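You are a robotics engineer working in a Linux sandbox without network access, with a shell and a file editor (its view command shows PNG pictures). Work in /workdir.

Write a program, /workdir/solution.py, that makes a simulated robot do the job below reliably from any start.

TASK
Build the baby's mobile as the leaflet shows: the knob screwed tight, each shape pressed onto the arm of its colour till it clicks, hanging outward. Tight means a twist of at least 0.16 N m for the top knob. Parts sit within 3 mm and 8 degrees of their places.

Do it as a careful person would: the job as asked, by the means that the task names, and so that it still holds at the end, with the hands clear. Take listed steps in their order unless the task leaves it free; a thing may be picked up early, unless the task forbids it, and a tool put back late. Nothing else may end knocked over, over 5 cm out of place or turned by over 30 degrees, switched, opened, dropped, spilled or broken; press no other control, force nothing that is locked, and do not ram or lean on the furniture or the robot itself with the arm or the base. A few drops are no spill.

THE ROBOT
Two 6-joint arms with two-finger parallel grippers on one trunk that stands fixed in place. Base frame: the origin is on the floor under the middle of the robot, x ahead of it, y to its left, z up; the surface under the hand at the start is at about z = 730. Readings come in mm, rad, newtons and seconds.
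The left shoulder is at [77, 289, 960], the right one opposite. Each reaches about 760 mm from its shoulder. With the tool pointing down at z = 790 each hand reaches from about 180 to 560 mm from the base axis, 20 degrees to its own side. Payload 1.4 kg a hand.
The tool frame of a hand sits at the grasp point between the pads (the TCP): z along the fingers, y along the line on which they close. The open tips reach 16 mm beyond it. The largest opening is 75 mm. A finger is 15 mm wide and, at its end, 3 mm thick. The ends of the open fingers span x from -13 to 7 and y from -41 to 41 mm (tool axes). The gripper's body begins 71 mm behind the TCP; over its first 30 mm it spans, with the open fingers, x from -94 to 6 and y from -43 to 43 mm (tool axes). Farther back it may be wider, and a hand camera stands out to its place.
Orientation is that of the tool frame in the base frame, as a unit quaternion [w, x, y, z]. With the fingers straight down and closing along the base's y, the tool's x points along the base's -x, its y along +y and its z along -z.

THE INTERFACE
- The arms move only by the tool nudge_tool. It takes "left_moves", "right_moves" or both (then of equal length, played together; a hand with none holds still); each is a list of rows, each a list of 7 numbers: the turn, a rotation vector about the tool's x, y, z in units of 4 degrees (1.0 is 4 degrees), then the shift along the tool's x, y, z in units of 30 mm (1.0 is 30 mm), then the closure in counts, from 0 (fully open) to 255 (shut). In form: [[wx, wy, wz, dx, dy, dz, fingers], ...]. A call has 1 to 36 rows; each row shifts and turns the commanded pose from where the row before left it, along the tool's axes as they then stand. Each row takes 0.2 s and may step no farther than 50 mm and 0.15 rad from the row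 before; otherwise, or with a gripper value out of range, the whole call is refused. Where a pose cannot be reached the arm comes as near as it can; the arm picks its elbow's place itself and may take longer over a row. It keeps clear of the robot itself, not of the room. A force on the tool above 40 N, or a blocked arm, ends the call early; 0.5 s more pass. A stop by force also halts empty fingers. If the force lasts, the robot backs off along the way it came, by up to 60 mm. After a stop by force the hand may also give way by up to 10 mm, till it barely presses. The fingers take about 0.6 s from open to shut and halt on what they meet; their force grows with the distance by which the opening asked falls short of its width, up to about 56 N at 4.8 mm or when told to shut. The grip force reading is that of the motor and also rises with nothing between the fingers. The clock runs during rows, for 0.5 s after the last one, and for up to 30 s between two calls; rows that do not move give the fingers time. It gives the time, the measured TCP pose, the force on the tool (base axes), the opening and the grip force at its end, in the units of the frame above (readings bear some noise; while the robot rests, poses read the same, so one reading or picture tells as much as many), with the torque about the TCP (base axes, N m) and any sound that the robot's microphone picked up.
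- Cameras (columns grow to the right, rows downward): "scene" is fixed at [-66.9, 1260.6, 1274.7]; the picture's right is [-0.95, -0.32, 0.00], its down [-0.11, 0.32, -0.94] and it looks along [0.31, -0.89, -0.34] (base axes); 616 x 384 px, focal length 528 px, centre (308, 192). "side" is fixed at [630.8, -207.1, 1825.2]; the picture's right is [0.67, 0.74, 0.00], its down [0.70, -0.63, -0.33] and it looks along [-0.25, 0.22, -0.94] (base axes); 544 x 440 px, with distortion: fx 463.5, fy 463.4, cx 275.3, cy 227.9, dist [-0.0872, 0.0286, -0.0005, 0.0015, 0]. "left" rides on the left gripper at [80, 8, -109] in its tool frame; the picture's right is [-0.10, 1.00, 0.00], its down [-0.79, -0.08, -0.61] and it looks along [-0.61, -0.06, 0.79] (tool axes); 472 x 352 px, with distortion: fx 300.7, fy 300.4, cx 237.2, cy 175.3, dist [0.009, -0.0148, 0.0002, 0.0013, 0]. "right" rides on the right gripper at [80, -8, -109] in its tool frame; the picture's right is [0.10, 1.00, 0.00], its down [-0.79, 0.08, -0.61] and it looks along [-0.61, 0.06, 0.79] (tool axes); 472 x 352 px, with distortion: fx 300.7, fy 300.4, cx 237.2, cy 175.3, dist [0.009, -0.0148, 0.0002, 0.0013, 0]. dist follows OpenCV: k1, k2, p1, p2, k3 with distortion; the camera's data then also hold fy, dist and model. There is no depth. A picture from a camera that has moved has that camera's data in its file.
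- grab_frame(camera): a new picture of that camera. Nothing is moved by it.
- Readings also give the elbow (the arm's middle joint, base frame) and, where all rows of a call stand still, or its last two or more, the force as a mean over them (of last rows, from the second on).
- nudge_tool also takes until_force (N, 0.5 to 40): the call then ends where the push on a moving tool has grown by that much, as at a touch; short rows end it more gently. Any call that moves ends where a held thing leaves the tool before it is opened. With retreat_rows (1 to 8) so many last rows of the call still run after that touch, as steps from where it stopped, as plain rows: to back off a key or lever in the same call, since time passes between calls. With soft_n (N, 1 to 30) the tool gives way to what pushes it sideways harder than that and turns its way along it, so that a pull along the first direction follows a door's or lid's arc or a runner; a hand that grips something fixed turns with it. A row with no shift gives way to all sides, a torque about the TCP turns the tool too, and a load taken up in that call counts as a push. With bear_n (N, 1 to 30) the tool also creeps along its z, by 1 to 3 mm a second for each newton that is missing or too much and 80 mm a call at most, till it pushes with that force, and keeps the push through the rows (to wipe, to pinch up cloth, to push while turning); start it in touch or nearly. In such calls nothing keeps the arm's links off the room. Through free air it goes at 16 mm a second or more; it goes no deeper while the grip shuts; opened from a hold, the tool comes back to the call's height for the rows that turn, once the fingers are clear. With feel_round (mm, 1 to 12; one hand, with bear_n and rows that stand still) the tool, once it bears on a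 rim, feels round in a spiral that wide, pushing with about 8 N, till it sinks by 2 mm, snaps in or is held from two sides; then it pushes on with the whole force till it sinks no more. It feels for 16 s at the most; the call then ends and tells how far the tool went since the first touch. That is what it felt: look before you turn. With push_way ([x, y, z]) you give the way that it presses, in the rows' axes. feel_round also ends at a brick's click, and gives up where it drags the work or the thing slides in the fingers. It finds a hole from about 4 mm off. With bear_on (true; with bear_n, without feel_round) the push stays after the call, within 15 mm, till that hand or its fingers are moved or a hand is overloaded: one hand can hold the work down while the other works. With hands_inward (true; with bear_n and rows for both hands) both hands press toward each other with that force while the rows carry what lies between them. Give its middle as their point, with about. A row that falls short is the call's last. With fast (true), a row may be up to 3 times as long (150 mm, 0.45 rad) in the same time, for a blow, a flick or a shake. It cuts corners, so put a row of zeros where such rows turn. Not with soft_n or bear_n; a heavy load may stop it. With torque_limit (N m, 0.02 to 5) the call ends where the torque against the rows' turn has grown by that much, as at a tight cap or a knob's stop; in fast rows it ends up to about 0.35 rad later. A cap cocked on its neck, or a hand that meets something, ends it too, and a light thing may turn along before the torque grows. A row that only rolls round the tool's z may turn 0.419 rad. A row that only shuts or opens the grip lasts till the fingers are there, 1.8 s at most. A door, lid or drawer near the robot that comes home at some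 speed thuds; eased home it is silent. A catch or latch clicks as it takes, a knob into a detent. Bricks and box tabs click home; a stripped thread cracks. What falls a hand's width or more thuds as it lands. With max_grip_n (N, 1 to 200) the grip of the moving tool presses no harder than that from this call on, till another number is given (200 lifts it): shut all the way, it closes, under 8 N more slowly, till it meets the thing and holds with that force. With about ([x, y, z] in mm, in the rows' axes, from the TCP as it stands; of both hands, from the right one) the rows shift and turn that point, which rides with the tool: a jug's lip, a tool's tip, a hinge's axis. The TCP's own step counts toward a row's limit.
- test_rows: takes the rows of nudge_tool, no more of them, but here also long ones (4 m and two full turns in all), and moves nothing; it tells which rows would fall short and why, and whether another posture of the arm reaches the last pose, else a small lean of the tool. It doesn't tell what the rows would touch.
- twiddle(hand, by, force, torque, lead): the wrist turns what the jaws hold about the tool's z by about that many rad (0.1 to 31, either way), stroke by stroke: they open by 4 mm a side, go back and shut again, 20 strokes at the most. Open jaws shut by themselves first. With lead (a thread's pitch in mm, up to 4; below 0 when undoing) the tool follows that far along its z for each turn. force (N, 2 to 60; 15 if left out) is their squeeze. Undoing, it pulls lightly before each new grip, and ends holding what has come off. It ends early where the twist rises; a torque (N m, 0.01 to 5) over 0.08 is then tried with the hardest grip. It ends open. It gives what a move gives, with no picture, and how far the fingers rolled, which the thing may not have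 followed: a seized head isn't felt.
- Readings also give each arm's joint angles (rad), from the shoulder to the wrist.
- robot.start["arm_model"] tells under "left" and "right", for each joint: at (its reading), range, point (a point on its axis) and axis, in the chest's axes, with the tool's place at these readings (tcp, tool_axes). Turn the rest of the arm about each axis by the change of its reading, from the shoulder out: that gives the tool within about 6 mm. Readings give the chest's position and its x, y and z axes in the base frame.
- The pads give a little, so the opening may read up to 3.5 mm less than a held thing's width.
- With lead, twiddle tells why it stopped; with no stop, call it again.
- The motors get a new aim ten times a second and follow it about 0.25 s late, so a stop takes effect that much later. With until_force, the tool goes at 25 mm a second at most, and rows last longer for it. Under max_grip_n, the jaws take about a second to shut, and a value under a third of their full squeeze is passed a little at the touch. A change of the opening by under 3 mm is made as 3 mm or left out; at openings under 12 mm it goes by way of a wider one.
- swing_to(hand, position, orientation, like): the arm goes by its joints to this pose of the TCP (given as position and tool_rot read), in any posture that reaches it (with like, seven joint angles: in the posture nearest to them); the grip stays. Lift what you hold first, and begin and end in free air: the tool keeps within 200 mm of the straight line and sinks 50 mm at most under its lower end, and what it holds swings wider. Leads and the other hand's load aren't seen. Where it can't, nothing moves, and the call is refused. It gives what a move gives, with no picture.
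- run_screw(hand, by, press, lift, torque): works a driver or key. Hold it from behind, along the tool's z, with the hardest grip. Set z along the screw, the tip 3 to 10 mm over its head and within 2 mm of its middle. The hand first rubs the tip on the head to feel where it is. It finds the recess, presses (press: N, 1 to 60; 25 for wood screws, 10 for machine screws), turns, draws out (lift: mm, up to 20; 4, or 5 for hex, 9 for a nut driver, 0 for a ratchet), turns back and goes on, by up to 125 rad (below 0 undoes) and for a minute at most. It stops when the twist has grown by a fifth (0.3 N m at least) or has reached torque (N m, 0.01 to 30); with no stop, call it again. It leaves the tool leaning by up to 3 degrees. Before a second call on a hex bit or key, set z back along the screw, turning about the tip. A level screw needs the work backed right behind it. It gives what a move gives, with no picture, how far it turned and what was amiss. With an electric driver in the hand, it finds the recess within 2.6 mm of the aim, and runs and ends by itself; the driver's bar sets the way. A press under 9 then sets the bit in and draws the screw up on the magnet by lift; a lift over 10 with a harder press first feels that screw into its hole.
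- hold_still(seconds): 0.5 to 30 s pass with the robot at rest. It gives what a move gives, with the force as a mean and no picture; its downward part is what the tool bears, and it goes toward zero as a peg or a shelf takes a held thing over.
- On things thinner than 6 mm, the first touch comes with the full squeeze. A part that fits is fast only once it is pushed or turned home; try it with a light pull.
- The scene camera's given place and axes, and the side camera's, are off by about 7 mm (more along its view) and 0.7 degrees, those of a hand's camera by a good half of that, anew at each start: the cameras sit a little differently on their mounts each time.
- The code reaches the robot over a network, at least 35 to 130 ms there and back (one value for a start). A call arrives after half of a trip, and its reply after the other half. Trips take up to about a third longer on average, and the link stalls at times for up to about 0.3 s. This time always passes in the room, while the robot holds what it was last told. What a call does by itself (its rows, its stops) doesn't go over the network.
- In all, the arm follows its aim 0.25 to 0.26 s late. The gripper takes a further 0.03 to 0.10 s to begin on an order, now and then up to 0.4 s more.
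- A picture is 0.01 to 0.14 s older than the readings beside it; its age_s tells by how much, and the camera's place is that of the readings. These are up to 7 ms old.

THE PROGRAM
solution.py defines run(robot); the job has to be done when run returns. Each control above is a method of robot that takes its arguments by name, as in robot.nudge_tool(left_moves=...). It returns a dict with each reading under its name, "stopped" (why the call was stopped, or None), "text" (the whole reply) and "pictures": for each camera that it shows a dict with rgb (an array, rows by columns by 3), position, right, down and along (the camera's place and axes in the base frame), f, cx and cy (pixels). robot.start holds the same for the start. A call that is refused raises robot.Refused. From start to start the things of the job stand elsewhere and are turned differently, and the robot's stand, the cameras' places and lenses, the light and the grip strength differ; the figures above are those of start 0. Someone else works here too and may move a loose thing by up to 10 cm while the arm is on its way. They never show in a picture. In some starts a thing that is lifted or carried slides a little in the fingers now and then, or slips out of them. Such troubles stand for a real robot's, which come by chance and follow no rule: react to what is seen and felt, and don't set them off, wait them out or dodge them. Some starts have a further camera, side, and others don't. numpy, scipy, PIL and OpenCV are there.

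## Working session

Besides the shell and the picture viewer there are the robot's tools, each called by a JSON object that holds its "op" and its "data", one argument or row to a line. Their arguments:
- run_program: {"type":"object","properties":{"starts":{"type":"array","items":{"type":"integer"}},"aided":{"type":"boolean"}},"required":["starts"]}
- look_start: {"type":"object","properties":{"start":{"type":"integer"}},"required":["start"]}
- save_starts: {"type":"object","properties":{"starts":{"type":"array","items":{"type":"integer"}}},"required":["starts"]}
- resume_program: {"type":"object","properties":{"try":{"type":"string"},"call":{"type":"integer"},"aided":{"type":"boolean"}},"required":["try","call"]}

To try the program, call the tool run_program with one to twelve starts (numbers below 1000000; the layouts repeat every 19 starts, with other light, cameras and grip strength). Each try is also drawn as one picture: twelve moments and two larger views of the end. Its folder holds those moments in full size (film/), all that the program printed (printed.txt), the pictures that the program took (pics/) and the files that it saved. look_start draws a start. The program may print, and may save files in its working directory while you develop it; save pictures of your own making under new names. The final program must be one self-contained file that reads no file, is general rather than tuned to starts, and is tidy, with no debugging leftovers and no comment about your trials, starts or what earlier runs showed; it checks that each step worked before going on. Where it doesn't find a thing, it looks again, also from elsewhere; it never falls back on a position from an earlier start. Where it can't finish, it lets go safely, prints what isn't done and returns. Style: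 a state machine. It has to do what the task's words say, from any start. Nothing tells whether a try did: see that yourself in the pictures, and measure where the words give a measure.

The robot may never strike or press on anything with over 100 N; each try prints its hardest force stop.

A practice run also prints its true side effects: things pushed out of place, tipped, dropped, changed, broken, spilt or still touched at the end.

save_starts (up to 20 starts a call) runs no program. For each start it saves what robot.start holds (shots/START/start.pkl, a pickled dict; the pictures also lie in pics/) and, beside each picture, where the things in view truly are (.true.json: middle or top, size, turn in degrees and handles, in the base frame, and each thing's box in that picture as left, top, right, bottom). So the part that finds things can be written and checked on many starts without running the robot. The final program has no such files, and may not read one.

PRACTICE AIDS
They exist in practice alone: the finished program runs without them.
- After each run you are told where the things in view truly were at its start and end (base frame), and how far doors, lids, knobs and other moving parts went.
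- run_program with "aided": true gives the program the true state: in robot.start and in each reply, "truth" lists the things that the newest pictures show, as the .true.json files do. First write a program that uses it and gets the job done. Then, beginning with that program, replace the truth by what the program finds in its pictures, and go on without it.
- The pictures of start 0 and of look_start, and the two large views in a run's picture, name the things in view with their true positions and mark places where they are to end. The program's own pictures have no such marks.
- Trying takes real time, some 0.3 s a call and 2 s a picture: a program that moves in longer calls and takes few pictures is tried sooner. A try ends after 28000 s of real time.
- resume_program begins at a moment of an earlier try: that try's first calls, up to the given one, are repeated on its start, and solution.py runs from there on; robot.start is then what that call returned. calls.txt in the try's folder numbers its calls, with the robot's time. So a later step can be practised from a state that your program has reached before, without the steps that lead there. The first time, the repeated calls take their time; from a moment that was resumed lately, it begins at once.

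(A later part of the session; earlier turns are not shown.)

```bash
cd /workdir && cut -c1-170 runs/016*/log.txt | grep -v 'look#' | sed 's/np.float64//; s/array//' | tail -150
```

```text
[32 0s] == pick foot real 0
[38 58s] err [-0.57  0.5  -0.76]
[42 62s] err [ 0.62  0.75 -0.61] [3.4 1.3 7.9]
[43 62s] before grip [ 1.32 -1.31 -1.16 -0.01 -0.01 -0.01]
[44 64s] gripped 39.9 44.4 [3.81 1.98 7.33]
[46 66s] lifted 39.9 [  2.4   1.  -12.1] pinch [-0.36  0.06  8.44] [ 0.87 -0.46 -1.3  -0.   -0.01 -0.01] [  1.58 -14.02 -13.65  -6.68   5.91   7.59]
[46 66s] == lay foot real 19
[50 72s] err [-1.65 -1.05  0.64] [-7.6 -5.5 -7.8]
[51 73s] down [-2.56 -2.73 -1.59] [-0.7 -0.2  0.8]
[54 76s] foot [0 1 0] [  0.   -0.    1.  739.1]
[54 76s] == choose foot real 32
[54 76s] == prepare mast real 32
[54 76s] plan left 0.8236537979954575 23.2 [ 0.  0. 95.] z at pick [ 0.01  0.34 -0.94] at goal [ 0.88  0.32 -0.34] [427.35  27.69 751.1 ]
[54 76s] == pick mast real 34
[61 93s] err [0.31 0.1  0.3 ]
[63 95s] err [-0.41  0.47  0.41] [-2.6  3.7  2.1]
[64 95s] before grip [ 0.7  -0.14  0.24  0.   -0.    0.  ]
[65 97s] gripped 21.8 23.2 [ 0.67 -1.64  2.34]
[67 99s] lifted 21.8 [ 0.5 -0.3 -3.7] pinch [0.1  0.02 9.02] [ 0.48 -0.61  0.24  0.   -0.   -0.  ] [ 0.51  2.05 -7.9  11.36  0.84  4.76]
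[67 99s] == seat mast real 54
[69 105s] rel [-0.11 -2.6  48.63 -0.6   0.06 -0.36] (([-0.11,  0.99,  0.  ]), (1.4317142703944679))
[70 106s] vantage [0.33 0.68 1.45 0.88 0.95 1.26]
[72 112s] rel [-1.09 -2.25 48.96 -0.69  0.26 -0.46] (([0.18, 0.98, 0.  ]), (0.6091607817838585))
[72 112s] == insert mast real 70
[78 117s] vantage [0.24 0.67 1.39 1.07 0.87 1.57]
[80 119s] align [ 0.2  -1.76  0.99] [-1.17 -0.84 32.97 -0.38 -0.04  0.33] (([-0.26,  0.97,  0.  ]), (0.538190774454466))
[83 120s] align [0.03 0.5  0.08] [ 0.06  0.14 33.44 -0.32 -0.11  0.25] (([-0.28,  0.96,  0.  ]), (0.5198584676332019))
[84 122s] push [-0.48 -2.09 28.67 -0.29  0.11 -0.04] [-1.2  1.4  2.8]
[85 124s] push [ 0.82 -1.28 25.1  -0.11 -0.19 -0.12] [-0.7 -0.3  2.4]
[86 125s] push [ 0.05 -0.93 21.21 -0.14 -0.11 -0.05] [ 0.3 -0.4  1.8]
[87 126s] push [ 0.46 -0.96 11.01 -0.05 -0.07 -0.06] [-0.7  2.2  1.7]
[88 128s] push [ 0.19 -0.89  1.18 -0.13 -0.11 -0.05] [1.2 0.1 1.5]
[89 129s] push [ 0.05 -0.57  0.09  0.08  0.04 -0.15] [-1.1  0.4  6.2]
[94 133s] seated [ 0.09 -0.03  0.47 -0.17  0.    0.39]
[94 133s] == choose mast real 100
[94 133s] == prepare disc real 100
[94 133s] plan left 1.100561347670525 52.0 [0.  0.  5.5] z at pick [ 0.32 -0.1  -0.94] at goal [ 0.26 -0.22 -0.94] [427.48  27.21 911.7 ]
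[94 133s] == pick disc real 101
[100 145s] err [ 0.03 -0.96  0.14]
[101 146s] err [-0.31 -0.07 -1.48] [-7.6  0.3  1.6]
[102 146s] before grip [ 0.01 -0.09 -1.72  0.01  0.    0.01]
[103 148s] gripped 51.0 52.0 [-2.96  0.68  2.15]
[105 150s] lifted 51.0 [-3.7 -0.7 -1.4] pinch [ 4.14 -0.04 13.82] [-0.41  0.6  -1.63  0.02  0.01  0.  ] [-0.95  3.79 -4.42  7.09 -0.17 -3.  ]
[105 150s] == seat disc real 118
[108 159s] rel [-3.09 -2.9  66.54  0.15  0.65 -0.05] (([-0.76,  0.65,  0.  ]), (0.39110954062651326))
[108 159s] vantage [0.23 0.18 1.91 0.26 0.52 0.14]
[110 164s] rel [-2.83 -3.04 66.36 -0.06  0.43  0.15] (([-0.56,  0.83,  0.  ]), (0.16767225280666304))
[110 164s] == insert disc real 139
[116 169s] align [0.09 0.14 0.22] [  0.48  -2.02  40.16 -16.67  -9.54   1.01] (([0.35, 0.94, 0.  ]), (1.7795239725013732))
[116 169s] Traceback (most recent call last):
  File "solution.py", line 1839, in run
    job.step();cks[DEV.n]=dumps(job)
    ~~~~~~~~^^
  File "solution.py", line 1556, in step
    self.state = getattr(self, self.state)()
                 ~~~~~~~~~~~~~~~~~~~~~~~~~^^
  File "solution.py", line 1749, in insert
    self.align(entry + 3.5)
    ~~~~~~~~~~^^^^^^^^^^^^^
  File "solution.py", line 1717, in align
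    error = hand.settle(self.tool_over_seat(height), self.world.value[self.part][:3, 3], 0.6, 0.7, 4)
  File "solution.py", line 1439, in settle
    raise Setback(f"out of the {self.side} hand's reach")
<run_path>.Setback: out of the left hand's reach
```

```bash
cd /workdir && python3 - <<'E'
s=open('src/i_job.py').read()
s=s.replace("""        for attempt in range(5):
            self.align(entry + 3.5)""","""        if name != "mast":
            hand.settle(self.tool_over_seat(STUD_TOP - self.seat_pose[2, 3] + 6), self.mouth(), 0.8, 1.0, 4)
        for attempt in range(5):
            self.align(entry + 3.5)""")
open('src/i_job.py','w').write(s)
s=open('dev/wrap.py').read()
s=s.replace("""        DEV.job=job
""","""        DEV.job=job
        if 'prelude' in globals(): prelude(job)
""")
open('dev/wrap.py','w').write(s)
E
cat > dev/x1.py <<'E'
EXP_AT=lambda j:j.part=='knob' and j.state=='seat'
def prelude(j): j.state='choose'
E
./mk.py -r 011 32 dev/x1.py
cat > lg <<'E'
#!/bin/bash
# lg RUN [from-pattern] [width]
cut -c1-${3:-170} /workdir/runs/$1*/log.txt | grep -v 'look#' | sed 's/np.float64//g; s/array//g; s/  */ /g' | sed -n "/${2:-.}/,\$p"
E
chmod +x lg
```

```text
resume runs/011_start0 32
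```

{"op": "resume_program", "data": {
  "try": "runs/011_start0",
  "call": 32,
  "aided": true
}}

```text
start 0: the program ran to its end; ended at 255 s after 172 calls; force stops 0; side effects: wm disc is still touched; picture: runs/017_start0/film.png
truly, at the start (base frame, mm): weighted foot middle [526.0, -32.0, 760.0], turned 119.0 degrees; mobile mast middle [321.0, 73.0, 749.0], turned 115.0 degrees; hub disc middle [568.0, 287.0, 743.0], turned 164.0 degrees; yellow and blue arm middle [479.0, 359.0, 748.0], turned -92.0 degrees; pink and teal arm middle [354.0, 442.0, 748.0], turned 92.0 degrees; orange and purple arm middle [414.0, 360.0, 748.0], turned 88.0 degrees; top knob middle [543.0, 172.0, 751.0], turned -19.0 degrees; yellow hanging star middle [555.0, -188.0, 745.0], turned -141.0 degrees; blue hanging cloud middle [370.0, -313.0, 799.0], turned -2.0 degrees; pink hanging heart middle [280.0, -216.0, 744.0], turned 178.0 degrees; teal hanging fish middle [500.0, -318.0, 800.0], turned -2.0 degrees; orange hanging sun middle [285.0, -321.0, 745.0], turned -6.0 degrees; purple hanging moon middle [419.0, -409.0, 752.0], turned -92.0 degrees; green project board middle [421.0, 70.0, 782.0], turned -92.0 degrees
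truly, at the end (base frame, mm): weighted foot middle [329.0, 53.0, 760.0], turned 106.0 degrees; mobile mast middle [332.0, 52.0, 856.0], turned -14.0 degrees; hub disc middle [334.0, 52.0, 924.0], turned 107.0 degrees; yellow and blue arm middle [479.0, 358.0, 748.0], turned -92.0 degrees; pink and teal arm middle [354.0, 442.0, 748.0], turned 92.0 degrees; orange and purple arm middle [414.0, 360.0, 748.0], turned 88.0 degrees; top knob middle [543.0, 171.0, 751.0], turned -19.0 degrees; yellow hanging star middle [555.0, -188.0, 745.0], turned -141.0 degrees; blue hanging cloud middle [370.0, -314.0, 799.0], turned -2.0 degrees; pink hanging heart middle [280.0, -216.0, 744.0], turned 178.0 degrees; teal hanging fish middle [500.0, -318.0, 800.0], turned -2.0 degrees; orange hanging sun middle [285.0, -320.0, 745.0], turned 11.0 degrees; purple hanging moon middle [419.0, -409.0, 752.0], turned -92.0 degrees; green project board middle [421.0, 70.0, 782.0], turned -92.0 degrees; baby mobile leaflet middle [761.0, -35.0, 863.0], turned -92.0 degrees
calls 204 clock 255 real 288 cpu 16
```

```bash
cd /workdir && ./lg 017 | grep -v -E 'err|before grip|vantage|== '
```

```text
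[32 0s] plan left 0.6638844178054344 23.2 [ 0. 0. 95.] z at pick [ 0.01 0.18 -0.98] at goal [ 0.99 -0. -0.17] [532.39 -25.06 751.38]
[43 64s] gripped 21.8 23.2 [ 2.17 -3.07 -0.04]
[45 66s] lifted 21.8 [-0.8 -0.8 -2.6] pinch [0.27 0.02 8.47] [ 0.31 -0.72 -0. 0.01 0. -0. ] [ 0.93 -2.71 -2.41 5.37 -1.82 2.58]
[47 71s] rel [ 0.02 -2.06 48.71 -0.71 0.27 -0.11] (([-0.56, 0.83, 0. ]), (1.6696092327695229))
[49 76s] rel [-2.53 -0.86 48.89 -0.55 0.13 0.01] (([-0.74, -0.67, 0. ]), (0.71264489131063))
[53 81s] align [ 0.33 0.03 -0.01] [-0.58 -0.62 33.33 -0.29 0.18 -0.15] (([0.51, 0.86, 0. ]), (0.3052675980632236))
[59 85s] align [-0.42 1.61 -1.41] [ 1.32 0.77 34.8 0.21 -0.15 -0.23] (([0.51, 0.86, 0. ]), (0.2970512919509358))
[62 86s] align [ 0.02 0.07 -0.51] [ 0.24 0.54 33.91 0.19 -0.19 -0.1 ] (([0.52, 0.86, 0. ]), (0.28381006659292723))
[63 89s] push [ 0.49 -2.18 26.24 -0.51 0.06 -0.08] [-1.8 2.9 4.3]
[64 90s] push [ 0.85 -1.47 20.57 -0.29 0. -0.06] [-0.2 2.1 1.9]
[65 91s] push [ 0.88 -2.46 7.98 -0.56 -0.16 -0.06] [ 1.3 -0.5 3. ]
[66 93s] push [-1.25 -1.62 -1.67 -0.24 0.26 0.4 ] [-2.5 1.8 5.6]
[71 97s] seated [-0. 0.12 -0.3 0.03 0.16 0.31]
[71 97s] plan left 1.3197954423808098 44.4 [ 0. 0. 36.] z at pick [ 0.25 -0.91 -0.34] at goal [-0.08 -0.94 -0.34] [330. 60. 739.]
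[84 117s] gripped 39.8 44.4 [0.11 5.15 9.46]
[86 119s] lifted 39.6 [ 5.2 -1.8 -11.2] pinch [ 7.46 -0.77 19.43] [-3.58 -2.74 -6.56 0.01 -0.01 -0.01] [ 0.89 -14.9 -2.95 -70.66 -58.74 12.08]
[91 129s] down [ 1.42 1.43 -0.01] [-1.4 -4.7 21. ]
[94 132s] foot [-1 2 -1] [ 0.05 0.03 1. 738.32]
[94 132s] plan left 0.9680323717336395 52.0 [0. 0. 5.5] z at pick [ 0.16 0.04 -0.99] at goal [ 0.14 -0.07 -0.99] [330.63 49.53 909.62]
[104 146s] gripped 50.7 52.0 [-5.96 -0.06 1.52]
[106 148s] lifted 50.7 [ 0.2 0.7 -2. ] pinch [ 2.1 0.04 11.26] [-1.69 1.02 0.94 0.02 0.03 0.02] [ 0.27 -6.67 11.26 -8.68 -2. 6.9 ]
[108 154s] rel [ -2.77 -12.78 67.87 2.75 -0.03 -1. ] (([-0.77, 0.64, 0. ]), (1.170016387919995))
[110 159s] rel [ -2.74 -12.75 67.1 2.43 -0.32 -1.17] (([-0.66, 0.75, 0. ]), (0.18096271007195308))
[115 163s] align [ 0.15 -0.31 0.23] [ 0.02 -0.02 39.51 0.07 -0.08 -0.37] (([-0.37, 0.93, 0. ]), (0.12827415164751627))
[116 165s] push [-2.09 1.07 34.77 0.38 0.46 -0.33] [ 2.3 -0.9 0.9]
[117 166s] push [-1.79 1.08 31.66 0.37 0.47 -0.22] [ 1.2 -1.8 1.6]
[118 167s] push [-1.77 1.03 28.64 0.38 0.47 -0.22] [ 0.7 -1.6 2.3]
[119 169s] push [ 0.14 0.06 22.4 0.07 -0.16 -0.26] [1.2 0.2 6.2]
[120 170s] push [ 1.57 -0.73 17.28 -0.24 -0.67 -0.16] [ 1.1 1.8 10.7]
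[121 171s] push [ 2.83 -0.53 13.41 -0.43 -1.09 0.06] [ 0.7 3. 11.4]
[122 172s] push [ 3.54 -1.27 10.17 -0.56 -1.17 0.21] [-0.3 4.6 12.6]
[123 174s] push [ 3.61 -1.77 7.41 -0.72 -1.37 0.42] [ 0.8 4.7 14. ]
[124 175s] push [ 3.75 -1.92 6.41 -0.72 -1.36 0.56] [-0.2 6.3 15. ]
[125 176s] push [ 3.8 -2.02 6.29 -0.75 -1.47 0.67] [-0.39 5.95 14.82]
[126 177s] push [ 3.7 -2.04 6.19 -0.75 -1.47 0.67] [-0.26 5.75 14.57]
[133 183s] align [ 0.07 -0.31 0.27] [ 0.73 0.4 39.79 -0.35 0.05 0.16] (([-0.43, 0.9 , 0. ]), (0.12857571290655243))
[136 184s] align [ 0.17 0.18 -0.38] [ 0.25 0.78 39.75 -0.51 0.08 0.12] (([-0.41, 0.91, 0. ]), (0.1308185121246507))
[140 187s] align [-0.14 -0.01 -0.03] [ 0.41 0.43 40.21 -0.52 -0.01 0.37] (([-0.43, 0.9 , 0. ]), (0.12915266182500593))
[141 189s] push [-1.33 0.26 36.06 -0.09 0.38 0.16] [ 0.2 -0.7 1.4]
[142 190s] push [-0.72 0.31 34.93 -0.12 0.27 0.27] [0. 0.7 1.8]
[143 191s] push [-0.85 -0.01 33.11 -0.11 0.27 0.27] [-1.2 0.7 0.4]
[144 192s] push [-1.5 0.4 30.52 0.02 0.37 0.27] [0.6 0.5 1.6]
[145 193s] push [ 0.63 0.02 24.1 -0.05 -0.19 0.23] [2.5 0.7 8.5]
[146 195s] push [ 2.42 0.34 19.2 -0.23 -0.6 0.33] [-0.3 3. 9.1]
[147 196s] push [ 3.59 0.15 15.93 -0.19 -1.06 0.45] [ 0.8 3.9 12.5]
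[148 197s] push [ 4.72 -0.2 12.87 -0.34 -1.26 0.55] [ 1.2 4. 12.9]
[149 198s] push [ 4.93 -0.58 10.31 -0.49 -1.45 0.79] [ 0.2 6.6 14.4]
[150 199s] push [ 5.05 -0.78 8.88 -0.62 -1.44 0.89] [ 0.9 5.5 15.6]
[151 200s] push [ 5.12 -0.65 8.18 -0.62 -1.44 0.89] [-0.5 6.6 16.9]
[152 201s] push [ 5.28 -0.72 7.65 -0.64 -1.66 0.89] [ 0.7 5.6 17.1]
[159 207s] align [ 0.22 -0.83 0.79] [-0.35 0.18 39.46 0.29 -0.19 -0.16] (([-0.44, 0.9 , 0. ]), (0.12766827232985709))
[160 209s] push [-0.77 1.15 36.06 0.31 0.05 -0.02] [0. 0. 1.]
[161 210s] push [-0.8 1.93 33.08 0.45 0.27 -0.02] [ 1.2 -1.4 1.5]
[162 211s] push [-0.91 1.94 30.25 0.46 0.27 -0.02] [ 1.2 -1.1 1.5]
[163 212s] push [ 1.19 0.76 23.67 0.04 -0.21 0.07] [0.9 1.2 6.6]
[164 213s] push [ 2.05 0.05 19.98 -0.12 -0.52 0.18] [ 0. 3.4 10. ]
[165 215s] push [ 3.31 -0.36 16.11 -0.26 -0.72 0.17] [-0.3 4.9 10.1]
[166 216s] push [ 4.32 -0.54 12.63 -0.44 -1.02 0.38] [-0.3 4.9 12.5]
[167 217s] push [ 4.51 -0.92 11.3 -0.56 -1. 0.48] [-1.1 6.4 13.9]
[168 218s] push [ 4.69 -0.76 9.88 -0.58 -1.1 0.63] [-0.1 5. 14.2]
[169 219s] push [ 4.85 -0.91 7.95 -0.6 -1.21 0.74] [-0.8 6.4 15.9]
[170 220s] push [ 4.87 -1.34 6.8 -0.74 -1.3 0.84] [-0.2 6.7 15.5]
[171 221s] push [ 4.79 -1.46 6.7 -0.74 -1.29 0.98] [ 0.35 6.43 16.18]
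[172 222s] push [ 4.79 -1.46 6.6 -0.74 -1.29 0.98] [ 0.24 6.58 15.58]
[176 225s] align [-0.3 0.02 -0.09] [ 0.38 -0.09 39.45 -0.04 -0. -0.03] (([-0.43, 0.9 , 0. ]), (0.12545683554977946))
[177 227s] push [-1.93 1.37 33.31 0.27 0.54 0.01] [ 2.9 -3.9 2.1]
[178 228s] push [-2.55 1.39 28.18 0.27 0.54 0.01] [ 2.2 -1.2 1. ]
[179 230s] push [ 0.68 0.39 21.71 -0.11 -0.42 0.08] [1.6 0.1 6.7]
[180 231s] push [ 1.91 -0.12 17.04 -0.26 -0.73 0.07] [-0.2 3.8 8.8]
[181 232s] push [ 3.31 -0.23 13.37 -0.55 -1.03 0.13] [-0.6 4.4 11.5]
[182 234s] push [ 4.07 -0.5 10.75 -0.47 -1.26 0.29] [-1.1 5.9 11.9]
[183 235s] push [ 4.33 -0.63 8.93 -0.51 -1.37 0.5 ] [-0.1 7. 13.6]
[184 236s] push [ 4.42 -0.62 7.31 -0.64 -1.35 0.6 ] [-0.4 5.2 15. ]
[185 236s] push [ 4.41 -0.96 6.88 -0.76 -1.44 0.64] [ 0.9 6.2 17.1]
[186 238s] push [ 4.34 -1.08 6.78 -0.76 -1.44 0.64] [ 0.36 6.47 16.33]
[191 242s] align [ 0.05 -0.19 -0.87] [ 0.24 1.02 41.13 -0.09 -0.06 0.12] (([-0.45, 0.9 , 0. ]), (0.12969056034707666))
[194 243s] align [ 0.05 -0.23 -0.51] [ 0.21 0.6 40.13 -0.07 0.06 0.02] (([-0.4 , 0.92, 0. ]), (0.1247634301189789))
[195 245s] push [-1.18 0.66 34.62 0.09 0.27 -0.09] [ 1.7 -0.5 1.6]
[196 246s] push [-1.9 0.92 30.69 0.11 0.4 0.05] [ 2.7 -0.9 2.1]
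[197 248s] push [ 0.46 0.8 23.34 -0.22 -0.21 0.09] [2.3 0.5 6.6]
[198 249s] push [ 2.49 0.44 17.52 -0.42 -0.74 0.2 ] [2.2 3.8 9.8]
[199 250s] push [ 4.03 0.26 12.93 -0.6 -1.15 0.3 ] [ 1. 4.6 12.1]
[200 251s] push [ 4.46 -0.04 10.59 -0.64 -1.37 0.4 ] [-0.7 6.2 12.9]
[201 252s] push [ 4.79 -0.06 8.26 -0.68 -1.48 0.62] [ 1.1 6.2 15.4]
[202 253s] push [ 4.86 -0.41 6.91 -0.91 -1.54 0.64] [ 0. 7.9 18.9]
[203 254s] push [ 4.91 -0.51 6.69 -0.93 -1.66 0.6 ] [-0.7 7.2 18.7]
[204 255s] push [ 4.84 -0.63 6.59 -0.94 -1.65 0.75] [-0.65 6.97 17.57]
[204 255s] foot [0 0 0]; mast [-4 2 0]; disc [-1 0 -2]; knob [1 0 1]; yellow/blue arm [2 0 1]; pink/teal arm [2 1 1]; orange/purple arm [2 1 1]; cloud [-2 0 0]; fish
```

```bash
cd /workdir && grep 'look#' runs/017*/log.txt | sed -n '12,24p' | cut -c1-200; dev/r.sh dev/show.py 017 3 1.3 "86,88,94,110,115,133" None; cat > dev/t7.py <<'E'
P=pics_of(sys.argv[1])
for k,e in P.items():
    if int(sys.argv[2])<=k<=int(sys.argv[3]):
        w=loads(e[2]);print(k,e[1],[(n,e[5][TRUE[n]]['centre'],e[5][TRUE[n]]['tilt'],w.pose(n)[:2,2].round(3)) for n in sys.argv[4].split(',') if n in w and TRUE[n] in e[5]])
E
dev/r.sh dev/t7.py 017 70 135 foot,mast
```

```text
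[62 86s] look#62 right 0.1s board:0.94/0 foot:0.91/0 star:0.91/0 mast:0.95/8
[70 97s] look#70 left 0.1s mast:0.98/0
[71 97s] look#71 right 0.1s board:1.00/5 foot:0.89/2 star:0.91/0 mast:1.00/1
[74 107s] look#74 left 0.2s board:0.93/2 foot:0.74/6 mast:0.97/3 heart:0.92/0 fish:0.97/1 cloud:1.00/0 sun:0.90/0
[76 108s] look#76 left 0.2s board:0.91/5 foot:0.77/3 mast:0.98/4 sun:0.93/0
[83 115s] look#83 left 0.2s board:0.84/16 mast:1.00/5 cloud:0.92/0 sun:0.96/1 | MISS foot s0.68 f0.60 c0.70 x57 L360 sh1.00
[86 119s] look#86 left 0.2s board:0.90/1 cloud:0.98/0 sun:0.64/1 foot:0.65/24
[88 124s] look#88 left 0.2s board:0.96/1 mast:1.00/16 star:0.96/4 | MISS foot s0.59 f0.60 c0.53 x3 L350 sh0.93
[94 132s] look#94 left 0.2s board:0.96/10 star:0.93/1 foot:0.77/11 mast:0.92/9 cloud:0.98/1 fish:0.93/0 moon:0.72/1
[97 140s] look#97 left 0.0s disc:1.00/11 knob:0.74/0
[99 141s] look#99 left 0.0s disc:0.98/1 knob:0.83/1
[103 145s] look#103 left 0.0s disc:1.00/6
[106 148s] look#106 left 0.0s knob:0.84/5 disc:0.94/2
70 left [('foot', [526.0, -32.0, 760.0], 0, array([-0.,  0.])), ('mast', [526.0, -32.0, 856.0], 0, array([-0.,  0.]))]
71 right [('foot', [526.0, -32.0, 760.0], 0, array([-0.,  0.])), ('mast', [526.0, -32.0, 856.0], 0, array([-0.,  0.]))]
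74 left [('foot', [526.0, -32.0, 760.0], 0, array([-0.,  0.])), ('mast', [526.0, -32.0, 856.0], 0, array([-0.,  0.]))]
76 left [('foot', [526.0, -32.0, 760.0], 0, array([ 0., -0.])), ('mast', [526.0, -32.0, 856.0], 0, array([ 0.  , -0.01]))]
83 left [('foot', [526.0, -32.0, 760.0], 0, array([ 0.01, -0.02])), ('mast', [526.0, -32.0, 856.0], 0, array([ 0.  , -0.03]))]
86 left [('foot', [510.0, -32.0, 764.0], 4, array([ 0.09, -0.07])), ('mast', [516.0, -33.0, 860.0], 4, array([ 0.09, -0.08]))]
88 left [('foot', [333.0, 59.0, 794.0], 2, array([-0.02, -0.04])), ('mast', [330.0, 63.0, 890.0], 3, array([-0.03, -0.04]))]
94 left [('foot', [329.0, 53.0, 760.0], 0, array([ 0.  , -0.01])), ('mast', [329.0, 53.0, 856.0], 0, array([ 0.  , -0.01]))]
97 left [('foot', [329.0, 53.0, 760.0], 0, array([-0.01, -0.06])), ('mast', [329.0, 53.0, 856.0], 0, array([-0.02, -0.06]))]
99 left [('foot', [329.0, 53.0, 760.0], 0, array([-0.01, -0.06])), ('mast', [329.0, 53.0, 856.0], 0, array([-0.02, -0.06]))]
103 left [('foot', [329.0, 53.0, 760.0], 0, array([-0.01, -0.06])), ('mast', [329.0, 53.0, 856.0], 0, array([-0.02, -0.06]))]
106 left [('foot', [329.0, 53.0, 760.0], 0, array([-0.01, -0.06])), ('mast', [329.0, 53.0, 856.0], 0, array([-0.02, -0.06]))]
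108 left [('foot', [329.0, 53.0, 760.0], 0, array([-0.01, -0.06])), ('mast', [329.0, 53.0, 856.0], 0, array([-0.02, -0.06]))]
110 right [('foot', [329.0, 53.0, 760.0], 0, array([-0.01, -0.06])), ('mast', [329.0, 53.0, 856.0], 0, array([-0.,  0.]))]
114 left [('foot', [329.0, 53.0, 760.0], 0, array([-0.01, -0.05])), ('mast', [329.0, 53.0, 856.0], 0, array([-0.,  0.]))]
115 right [('foot', [329.0, 53.0, 760.0], 0, array([-0.01, -0.05])), ('mast', [329.0, 53.0, 856.0], 0, array([-0.,  0.]))]
132 left [('foot', [329.0, 53.0, 760.0], 0, array([-0.01, -0.05])), ('mast', [328.0, 53.0, 856.0], 0, array([-0.,  0.]))]
133 right [('foot', [329.0, 53.0, 760.0], 0, array([-0.01, -0.05])), ('mast', [328.0, 53.0, 856.0], 0, array([-0.,  0.]))]
135 left [('foot', [329.0, 53.0, 760.0], 0, array([-0.01, -0.05])), ('mast', [328.0, 53.0, 856.0], 0, array([-0.,  0.]))]
```

View /workdir/v/a.png

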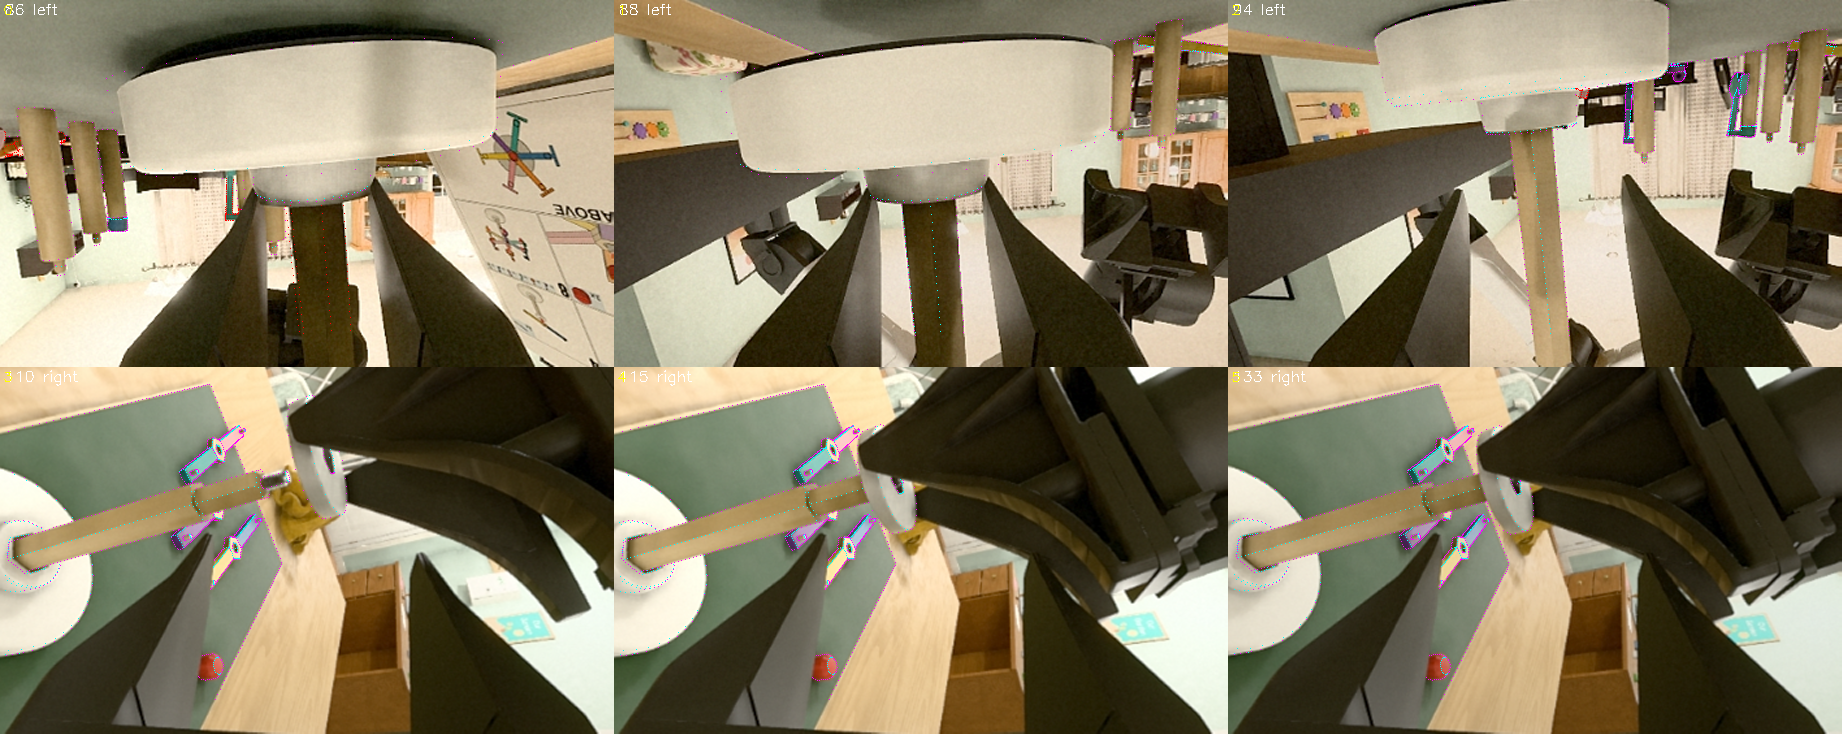

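```bash
cd /workdir && dev/r.sh dev/show.py 017 2 3 "76,94" "(90,0,410,130)" raw
```

```text
(no output)
```

View /workdir/v/a.png

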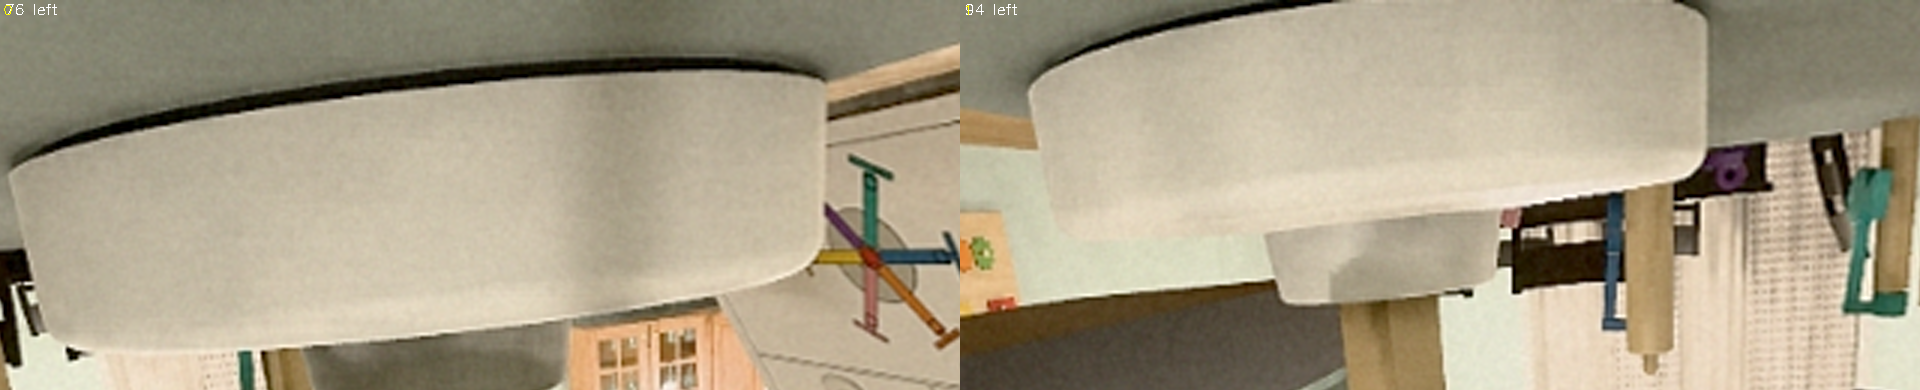

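```bash
cd /workdir && python3 - <<'E'
s=open('src/c_mesh.py').read()
s=s.replace("for z, radius in ((0, 62), (23, 62),","for z, radius in ((1.6, 62), (23, 62),")
s=s.replace("(39.6, 20.7), (0, 20.7))]","(39.6, 20.7), (1.6, 20.7))]")
s=s.replace('''Model([(loft(*foot, *socket, hollow=True), "white")], 6, 15, 60, (0, 0, 0, 0, 0, 0.52)),''','''Model([(loft(*foot, *socket, hollow=True), "white"), (cylinder(59.5, 0, 1.6, 24), "dark")], 6, 15, 60,
                      (0, 0, 0, 0, 0, 0.52)),''')
open('src/c_mesh.py','w').write(s)
s=open('src/d_est.py').read()
s=s.replace('''    def ground(self, points):''','''    def rest(self, name):
        """Takes in that a thing stands level on the ground."""
        pose = self.pose(name)
        level = turned(pose, swing(pose[:3, 2], UP))
        level[2, 3] = self.ground(pose[:3, 3])
        self.observe(None, name, level, np.linalg.inv(spread(1000, 0.3, 0.15, 1000)))

    def ground(self, points):''')
open('src/d_est.py','w').write(s)
s=open('src/i_job.py').read()
s=s.replace("""        world.attach(name, None, spread(1.5, 1.5, 1.5, 1.5))
""","""        world.attach(name, None, spread(3, 3, 3, 3))
        world.rest(name)
""")
s=s.replace("""        while height > 0.8 and stalls < 2:
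            ahead = 2 if height > entry - 5 else min(8, height)
""","""        while height > max(0.8, entry - 12 if self.part != "mast" else 0) and stalls < 2:
            ahead = 2 if height > entry - 5 else min(8 if self.part == "mast" else 3, height)
""")
s=s.replace("if self.push_home(entry) < 2.5:","if self.push_home(entry) < (2.5 if name == 'mast' else entry - 5):")
s=s.replace("world.add(name, parent, self.seat_pose, spread(0.2, 2, 0.7, 1.5))","world.add(name, parent, self.seat_pose, spread(0.2, 2 + self.misfit()[2] / 2, 0.7, 1.5))")
open('src/i_job.py','w').write(s)
E
cat > dev/x1.py <<'E'
EXP_AT=lambda j:j.part=='knob' and j.state=='seat'
def prelude(j): j.world.loosen('foot',spread(3,3,3,3));j.world.rest('foot')
E
./mk.py -r 017 94 dev/x1.py
```

```text
resume runs/017_start0 94
```

{"op": "resume_program", "data": {
  "try": "runs/017_start0",
  "call": 94,
  "aided": true
}}

```text
start 0: the program ran to its end; ended at 375 s after 171 calls; force stops 0; side effects: wm knob is still touched; picture: runs/018_start0/film.png
truly, at the start (base frame, mm): weighted foot middle [526.0, -32.0, 760.0], turned 119.0 degrees; mobile mast middle [321.0, 73.0, 749.0], turned 115.0 degrees; hub disc middle [568.0, 287.0, 743.0], turned 164.0 degrees; yellow and blue arm middle [479.0, 359.0, 748.0], turned -92.0 degrees; pink and teal arm middle [354.0, 442.0, 748.0], turned 92.0 degrees; orange and purple arm middle [414.0, 360.0, 748.0], turned 88.0 degrees; top knob middle [543.0, 172.0, 751.0], turned -19.0 degrees; yellow hanging star middle [555.0, -188.0, 745.0], turned -141.0 degrees; blue hanging cloud middle [370.0, -313.0, 799.0], turned -2.0 degrees; pink hanging heart middle [280.0, -216.0, 744.0], turned 178.0 degrees; teal hanging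 fish middle [500.0, -318.0, 800.0], turned -2.0 degrees; orange hanging sun middle [285.0, -321.0, 745.0], turned -6.0 degrees; purple hanging moon middle [419.0, -409.0, 752.0], turned -92.0 degrees; green project board middle [421.0, 70.0, 782.0], turned -92.0 degrees
truly, at the end (base frame, mm): weighted foot middle [328.0, 51.0, 760.0], turned 106.0 degrees; mobile mast middle [328.0, 51.0, 856.0], turned -14.0 degrees; hub disc middle [328.0, 51.0, 915.0], turned 106.0 degrees; yellow and blue arm middle [328.0, 51.0, 928.0], turned 165.0 degrees; pink and teal arm middle [328.0, 52.0, 938.0], turned -134.0 degrees; orange and purple arm middle [328.0, 51.0, 948.0], turned -75.0 degrees; top knob middle [542.0, 172.0, 782.0], turned -18.0 degrees; yellow hanging star middle [555.0, -188.0, 745.0], turned -141.0 degrees; blue hanging cloud middle [370.0, -314.0, 799.0], turned -2.0 degrees; pink hanging heart middle [280.0, -216.0, 744.0], turned 178.0 degrees; teal hanging fish middle [500.0, -318.0, 800.0], turned -2.0 degrees; orange hanging sun middle [285.0, -320.0, 745.0], turned 11.0 degrees; purple hanging moon middle [419.0, -409.0, 752.0], turned -92.0 degrees; green project board middle [420.0, 70.0, 782.0], turned -92.0 degrees; baby mobile leaflet middle [761.0, -35.0, 863.0], turned -92.0 degrees
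calls 265 clock 375 real 336 cpu 25
```

```bash
cd /workdir && ./lg 018 | grep -v -E 'err|before grip|vantage|== '
```

```text
[104 146s] gripped 50.7 52.0 [-8.86 -0.14 1.95]
[106 148s] lifted 50.7 [ 1.3 0. -2. ] pinch [ 0.74 0.08 12.35] [-0.23 0.23 0.1 0.01 0.01 0. ] [-0.15 -7.42 8.42 -5.26 -6.05 -3.35]
[108 154s] rel [-0.27 3.23 69.7 -0.33 0.09 -1.37] (([-0.65, 0.76, 0. ]), (0.42689651415367746))
[110 157s] rel [-0.37 3.33 69.11 -0.72 0.14 -1.35] (([-0.41, 0.91, 0. ]), (0.18621680921909037))
[118 164s] align [ 0.03 0.05 -0.31] [ 0.31 0.31 39.52 -0.13 -0.11 0.02] (([-0.57, 0.82, 0. ]), (0.14568978412523323))
[119 166s] push [-2.69 1.34 34.97 0.09 0.55 -0.1 ] [-1.9 1.5 0.2]
[120 167s] push [-2.77 1.14 33.16 0.11 0.66 -0.1 ] [-1. 2.7 2.5]
[121 168s] push [-2.55 1.13 30.54 0.1 0.55 -0.1 ] [ 0.8 -1.2 4.6]
[122 169s] push [-2.31 0.67 27.59 -0.03 0.35 -0.11] [ 2. -1.2 4.3]
[123 170s] push [-1.36 0.62 24.67 -0.04 0.23 -0.15] [ 1.6 -1. 5.8]
[124 171s] push [-0.84 -0.17 22.23 -0.16 0.14 -0.16] [2.4 0.2 6.6]
[129 175s] seated [ 0.05 -0.02 0.23 0.14 0.42 0.04]
[129 175s] plan left 1.0485624080163323 17.8 [34. 0. 6.] z at pick [-0. 0.17 -0.98] at goal [ 0.17 -0.04 -0.98] [332.75 54.84 918.55]
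[142 194s] gripped 16.9 17.8 [ 1.72 -0.08 -0.22]
[144 196s] lifted 16.9 [ 1.5 0.1 -2.4] pinch [ 1.98 0.14 10.2 ] [ 1.88 -0.19 1.86 -0.01 -0. -0. ] [ 0.43 2.05 -7.78 4.3 -2.6 4.72]
[147 208s] rel [-0.04 0.95 61.75 0.43 -0.06 0.08] (([-0.94, 0.34, 0. ]), (0.30628835424086287))
[149 213s] rel [-0.47 0.95 61.24 1.07 0.18 0. ] (([0.02, 1. , 0. ]), (0.16322550615205353))
[154 217s] align [ 0.02 0.12 -0.42] [-0.4 -0.92 31.62 0.12 -0.08 0.18] (([-0.2 , 0.98, 0. ]), (0.13291023331855123))
[157 219s] align [-0.16 -0.11 0.23] [-0.06 -0.02 31.59 0.19 -0.01 0.1 ] (([-0.08, 1. , 0. ]), (0.12915657513656592))
[158 221s] push [ 3.28 -1.47 26.09 -0.17 -0.85 0.02] [-1.6 1.7 -0.6]
[159 223s] push [ 3. -1.46 23.12 -0.15 -0.97 0.02] [-0.2 -0.8 1.6]
[160 224s] push [ 3.59 -2.18 19.82 -0.26 -0.99 0.16] [ 1.1 -0.1 2.2]
[161 225s] push [ 3.21 -1.87 15.81 -0.15 -0.97 0.13] [0. 0.6 0.9]
[166 229s] seated [ 0.02 0.02 0.79 -0.29 -0.01 -0.44]
[166 229s] plan left 0.9176417862760691 32.4 [0. 0. 6.] z at pick [-0.06 -0.15 -0.99] at goal [ 0.17 0.05 -0.98] [332.69 54.87 927.69]
[177 245s] gripped 31.3 32.4 [ 2.25 1.59 -0.08]
[179 247s] lifted 31.3 [-0.9 -0.3 -3.7] pinch [-2.41 0.14 12.5 ] [ 2.51 -1.27 -0.51 0.01 0.01 -0.02] [-0.08 5.42 -3.44 1.46 -3.06 -3.81]
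[183 262s] rel [-0.39 -2.19 48.95 -1.32 -0.13 -0.35] (([-0.99, -0.14, 0. ]), (0.24364098940458764))
[185 267s] rel [-0.49 -1.96 49.82 -0.98 -0.23 -0.32] (([-0.99, -0.13, 0. ]), (0.12840763184061812))
[191 272s] align [ 0.2 0.32 -0.37] [-0.08 0.13 23.43 -0.27 0.39 0.17] (([0.53, 0.85, 0. ]), (0.12586097395099768))
[192 274s] push [-0.2 -3.62 15.23 -0.86 -0.02 0.1 ] [ 1. -2.2 -1.3]
[193 275s] push [-0.37 -3.04 10.69 -0.7 0.01 0.2 ] [ 1.4 -1.8 2. ]
[194 276s] push [ 0. -3.08 5.87 -0.7 0.02 0.09] [-0.1 -0.9 0.7]
[199 280s] seated [-0.05 -0.14 1.53 0.65 -0.01 0.12]
[199 280s] plan left 0.8128142709306487 32.4 [0. 0. 6.] z at pick [ 0.09 0.15 -0.98] at goal [-0.04 -0.17 -0.99] [332.77 54.4 936.58]
[209 298s] gripped 30.9 32.4 [-4.14 -0.72 1.77]
[211 300s] lifted 30.9 [-0.5 -0.2 -2.4] pinch [ 1.04 -0.03 13.49] [-0.26 0.3 -1.06 0.02 -0.01 0.01] [ 3.41 4.43 -5. 3.63 -1.95 2.46]
[214 313s] rel [ 0.97 -1.53 41.03 -0.31 0.21 -0. ] (([0.32, 0.95, 0. ]), (0.36985146788875684))
[217 326s] rel [ 0.18 -1.62 41.79 -0.18 1.1 -0.5 ] (([-0.83, -0.56, 0. ]), (0.19657465146563366))
[226 333s] align [-0.07 -0.32 0.25] [ 0.09 -1.24 13.08 -1.29 0.44 -0.08] (([-1., -0., 0.]), (0.9814677790679691))
[229 335s] align [0.43 0.12 0.06] [-0.9 0.04 12.58 -6.25 -0.08 -0.07] (([-1. , -0.03, 0. ]), (1.204634424645698))
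[235 340s] align [-0.91 0.86 -1.13] [ 1.15 0.15 14.16 -5.84 -0.75 -0.66] (([-1. , -0.03, 0. ]), (1.1962916492257802))
[241 345s] align [0.09 0.02 0.08] [-0.23 0.58 15.06 9.72 0.29 1. ] (([-1. , -0.04, 0. ]), (1.169383218964035))
[242 349s] push [-0.79 0.39 9.24 0.35 0.36 0.2 ] [-1.5 1.3 -1.4]
[243 350s] push [-1.71 -0.14 7.76 0.16 0.52 0.18] [-0.1 -0.1 2.4]
[244 351s] push [-2.84 -0.9 5.7 0.04 0.83 0.16] [-0.2 -1.7 0.6]
[245 352s] push [-2.96 -0.88 3.6 0.03 0.84 0.32] [ 1. -0.8 1.3]
[246 353s] push [-2.41 -1.85 2.27 -0.34 0.56 0.14] [ 2.3 -3.5 9.3]
[247 354s] push [-2.09 -1.84 2.16 -0.34 0.56 0.14] [ 1.3 -1.6 7.2]
[248 355s] push [-2.09 -1.84 2.16 -0.34 0.56 0.14] [ 0.83 -1.84 7.4 ]
[253 359s] seated [-0.13 -0.47 2.52 0.07 -0.21 0.04]
[253 359s] plan left 0.46611663569388856 29.2 [ 0. 0. 12.] z at pick [ 0.35 -0. -0.94] at goal [ 0.25 -0.23 -0.94] [332.74 54.28 956.69]
[263 373s] gripped 28.3 29.2 [-1.5 0.37 2.08]
[265 375s] lifted 28.3 [ 1.7 -0.1 -3.2] pinch [ 0.36 -0.1 7.04] [-0.47 -0.13 -0.16 -0. 0.01 -0. ] [-1.43 3.69 -8.63 0.28 -1.39 -1.39]
[265 375s] foot [-1 0 0]; mast [-1 0 0]; disc [-1 0 0]; knob [ 0 -1 1]; yellow/blue arm [-1 0 1]; pink/teal arm [-1 -1 0]; orange/purple arm [-1 0 1]; cloud [
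```

```bash
cd /workdir && python3 - <<'E'
s=open('src/c_mesh.py').read()
s=s.replace("26.0, 8.0, 9.0, 105.0, 19.0","26.0, 8.0, 10.0, 105.0, 19.2")
s=s.replace("((0, 32.4), (9.1, 32.4), (9.1, 14.4), (0, 14.4))","((0, 32.4), (10, 32.4), (10, 14.4), (0, 14.4))")
s=s.replace("8.9, 0, 9.1)","8.9, 0.5, 9.5)").replace("cylinder(2.7, 9.1, PIN_TOP)","cylinder(2.7, 9.5, PIN_TOP)")
open('src/c_mesh.py','w').write(s)
s=open('src/i_job.py').read()
s=s.replace("""        return 1.5 * (2 + taking + putting)""","""        if name == "knob":
            return np.where(putting < -0.998, 0, np.inf)
        return 1.5 * (2 + taking + putting)""")
open('src/i_job.py','w').write(s)
s=open('src/g_move.py').read()
s=s.replace('''    def settle(self''','''    def creep(self, change, gain=0.9):
        """Changes the joints by a little, with an extra for the friction in those that turn back."""
        if np.isnan(change).any():
            raise Setback(f"out of the {self.side} hand's reach")
        heading = np.where(np.abs(change) > LAG / 4, np.sign(change), self.heading)
        change, self.heading = gain * change + 0.7 * LAG * (heading - self.heading), heading
        self.glide(tool_pose(self.side, arm_joints(self.side, self.command) + change), 4)

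    def settle(self''')
old=s[s.index("            heading = np.where(np.abs(change) > LAG / 4, np.sign(change), self.heading)\n            change, self.heading = 0.9"):s.index("            self.learn(0.3)")]
s=s.replace(old,"            self.creep(change)\n")
open('src/g_move.py','w').write(s)
E
grep -n "9\.1\|9\.5" src/c_mesh.py; cat > dev/x1.py <<'E'
EXP_AT=lambda j:j.part=='knob' and j.state=='insert'
def prelude(j):
    j.state='choose'
    for k,n in enumerate(ARMS): j.world.value[n][2,3]=168+10*k
def experiment(j):
    h=j.hand;w=j.world
    h.settle(j.tool_over_seat(12),j.mouth(),0.8,1.0,4)
    j.align(8)
    for k in range(6):
        h.creep(w.joints_for(h.side,j.tool_over_seat(j.misfit()[2]-2))-h.joints);log('down',j.misfit(),h.force)
        if h.force[2]>5: break
    h.other.look();log('seen',j.misfit())
E
./mk.py -r 018 253 dev/x1.py
```

```text
185:    foot = [ring(48, z, radius) for z, radius in ((1.6, 62), (23, 62), (25.6, 59.5), (25.8, 22), (41, 22), (42, 21))]
196:        "foot": Model([(loft(*foot, *socket, hollow=True), "white"), (cylinder(59.5, 0, 1.6, 24), "dark")], 6, 15, 60,
202:        bars = [(box(16.2, 115, -8.9, 8.9, 0.5, 9.5), ahead), (box(-115, -16.2, -8.9, 8.9, 0.5, 9.5), behind)]
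203:        pins = [(put(shift(x), cylinder(2.7, 9.5, PIN_TOP)), "wood") for x in (PIN_RADIUS, -PIN_RADIUS)]
resume runs/018_start0 253
```

{"op": "resume_program", "data": {
  "try": "runs/018_start0",
  "call": 253,
  "aided": true
}}

```text
start 0: the program ran to its end; ended at 360 s after 0 calls; force stops 0; side effects: none; picture: runs/019_start0/film.png
truly, at the start (base frame, mm): weighted foot middle [526.0, -32.0, 760.0], turned 119.0 degrees; mobile mast middle [321.0, 73.0, 749.0], turned 115.0 degrees; hub disc middle [568.0, 287.0, 743.0], turned 164.0 degrees; yellow and blue arm middle [479.0, 359.0, 748.0], turned -92.0 degrees; pink and teal arm middle [354.0, 442.0, 748.0], turned 92.0 degrees; orange and purple arm middle [414.0, 360.0, 748.0], turned 88.0 degrees; top knob middle [543.0, 172.0, 751.0], turned -19.0 degrees; yellow hanging star middle [555.0, -188.0, 745.0], turned -141.0 degrees; blue hanging cloud middle [370.0, -313.0, 799.0], turned -2.0 degrees; pink hanging heart middle [280.0, -216.0, 744.0], turned 178.0 degrees; teal hanging fish middle [500.0, -318.0, 800.0], turned -2.0 degrees; orange hanging sun middle [285.0, -321.0, 745.0], turned -6.0 degrees; purple hanging moon middle [419.0, -409.0, 752.0], turned -92.0 degrees; green project board middle [421.0, 70.0, 782.0], turned -92.0 degrees
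truly, at the end (base frame, mm): weighted foot middle [328.0, 51.0, 760.0], turned 106.0 degrees; mobile mast middle [328.0, 51.0, 856.0], turned -15.0 degrees; hub disc middle [328.0, 51.0, 915.0], turned 106.0 degrees; yellow and blue arm middle [328.0, 51.0, 928.0], turned 165.0 degrees; pink and teal arm middle [328.0, 51.0, 938.0], turned -135.0 degrees; orange and purple arm middle [328.0, 51.0, 948.0], turned -74.0 degrees; top knob middle [543.0, 171.0, 751.0], turned -19.0 degrees; yellow hanging star middle [555.0, -188.0, 745.0], turned -141.0 degrees; blue hanging cloud middle [370.0, -314.0, 799.0], turned -2.0 degrees; pink hanging heart middle [280.0, -216.0, 744.0], turned 178.0 degrees; teal hanging fish middle [500.0, -318.0, 800.0], turned -2.0 degrees; orange hanging sun middle [285.0, -320.0, 745.0], turned 11.0 degrees; purple hanging moon middle [419.0, -409.0, 752.0], turned -92.0 degrees; green project board middle [420.0, 70.0, 782.0], turned -92.0 degrees
[253 0s] Traceback (most recent call last):
  File "solution.py", line 1857, in run
    job.step();cks[DEV.n]=dumps(job)
    ~~~~~~~~^^
  File "solution.py", line 1570, in step
    self.state = getattr(self, self.state)()
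                 ~~~~~~~~~~~~~~~~~~~~~~~~~^^
  File "solution.py", line 1649, in prepare
    log('plan', self.plan.side, self.plan.cost, self.plan.width, self.plan.pinch, 'z at pick', (start @ self.plan.grasp)[:3, 2], 'at goal', (self.plan.goal @ self.plan.grasp)[:3, 2], self.plan.goal[:3, 3])
                ^^^^^^^^^^^^^^
AttributeError: 'NoneType' object has no attribute 'side'

calls 253 clock 0 real 1 cpu 1
```

```bash
cd /workdir && ./lg 019 ; grep 'look#' runs/019*/log.txt | cut -c1-200
```

```text
[253 0s] == choose knob real 0
[253 0s] == prepare knob real 0
[253 0s] Traceback (most recent call last):
 File "solution.py", line 1857, in run
 job.step();cks[DEV.n]=dumps(job)
 ~~~~~~~~^^
 File "solution.py", line 1570, in step
 self.state = getattr(self, self.state)()
 ~~~~~~~~~~~~~~~~~~~~~~~~~^^
 File "solution.py", line 1649, in prepare
 log('plan', self.plan.side, self.plan.cost, self.plan.width, self.plan.pinch, 'z at pick', (start @ self.plan.grasp)[:3, 2], 'at goal', (self.plan.goal @ self.plan.gr
 ^^^^^^^^^^^^^^
AttributeError: 'NoneType' object has no attribute 'side'
```

```bash
cd /workdir && ls runs | tail -3 && cat > dev/t8.py <<'E'
j=job_of('018',253);w=j.world;pl=Planner(w,'knob');G=pl.grasps
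co=np.flatnonzero(G.tools[:,2,2]<-0.998);print(len(G.tools),len(co))
par,seats,rise=j.seats('knob');goal=w.pose(par)@seats[0]
print('pick',np.isfinite(pl.costs('left',w.pose('knob'),LIFT)[co]).sum())
for up in (0,10,15,20,30,45):
    print(up,np.isfinite(posture_cost(w.rough_joints('left',shift(z=up)@goal@G.tools[co]))).sum())
E
dev/r.sh dev/t8.py
```

```text
017_start0
018_start0
019_start0
5184 144
pick 51
0 102
10 84
15 68
20 53
30 28
45 0
```

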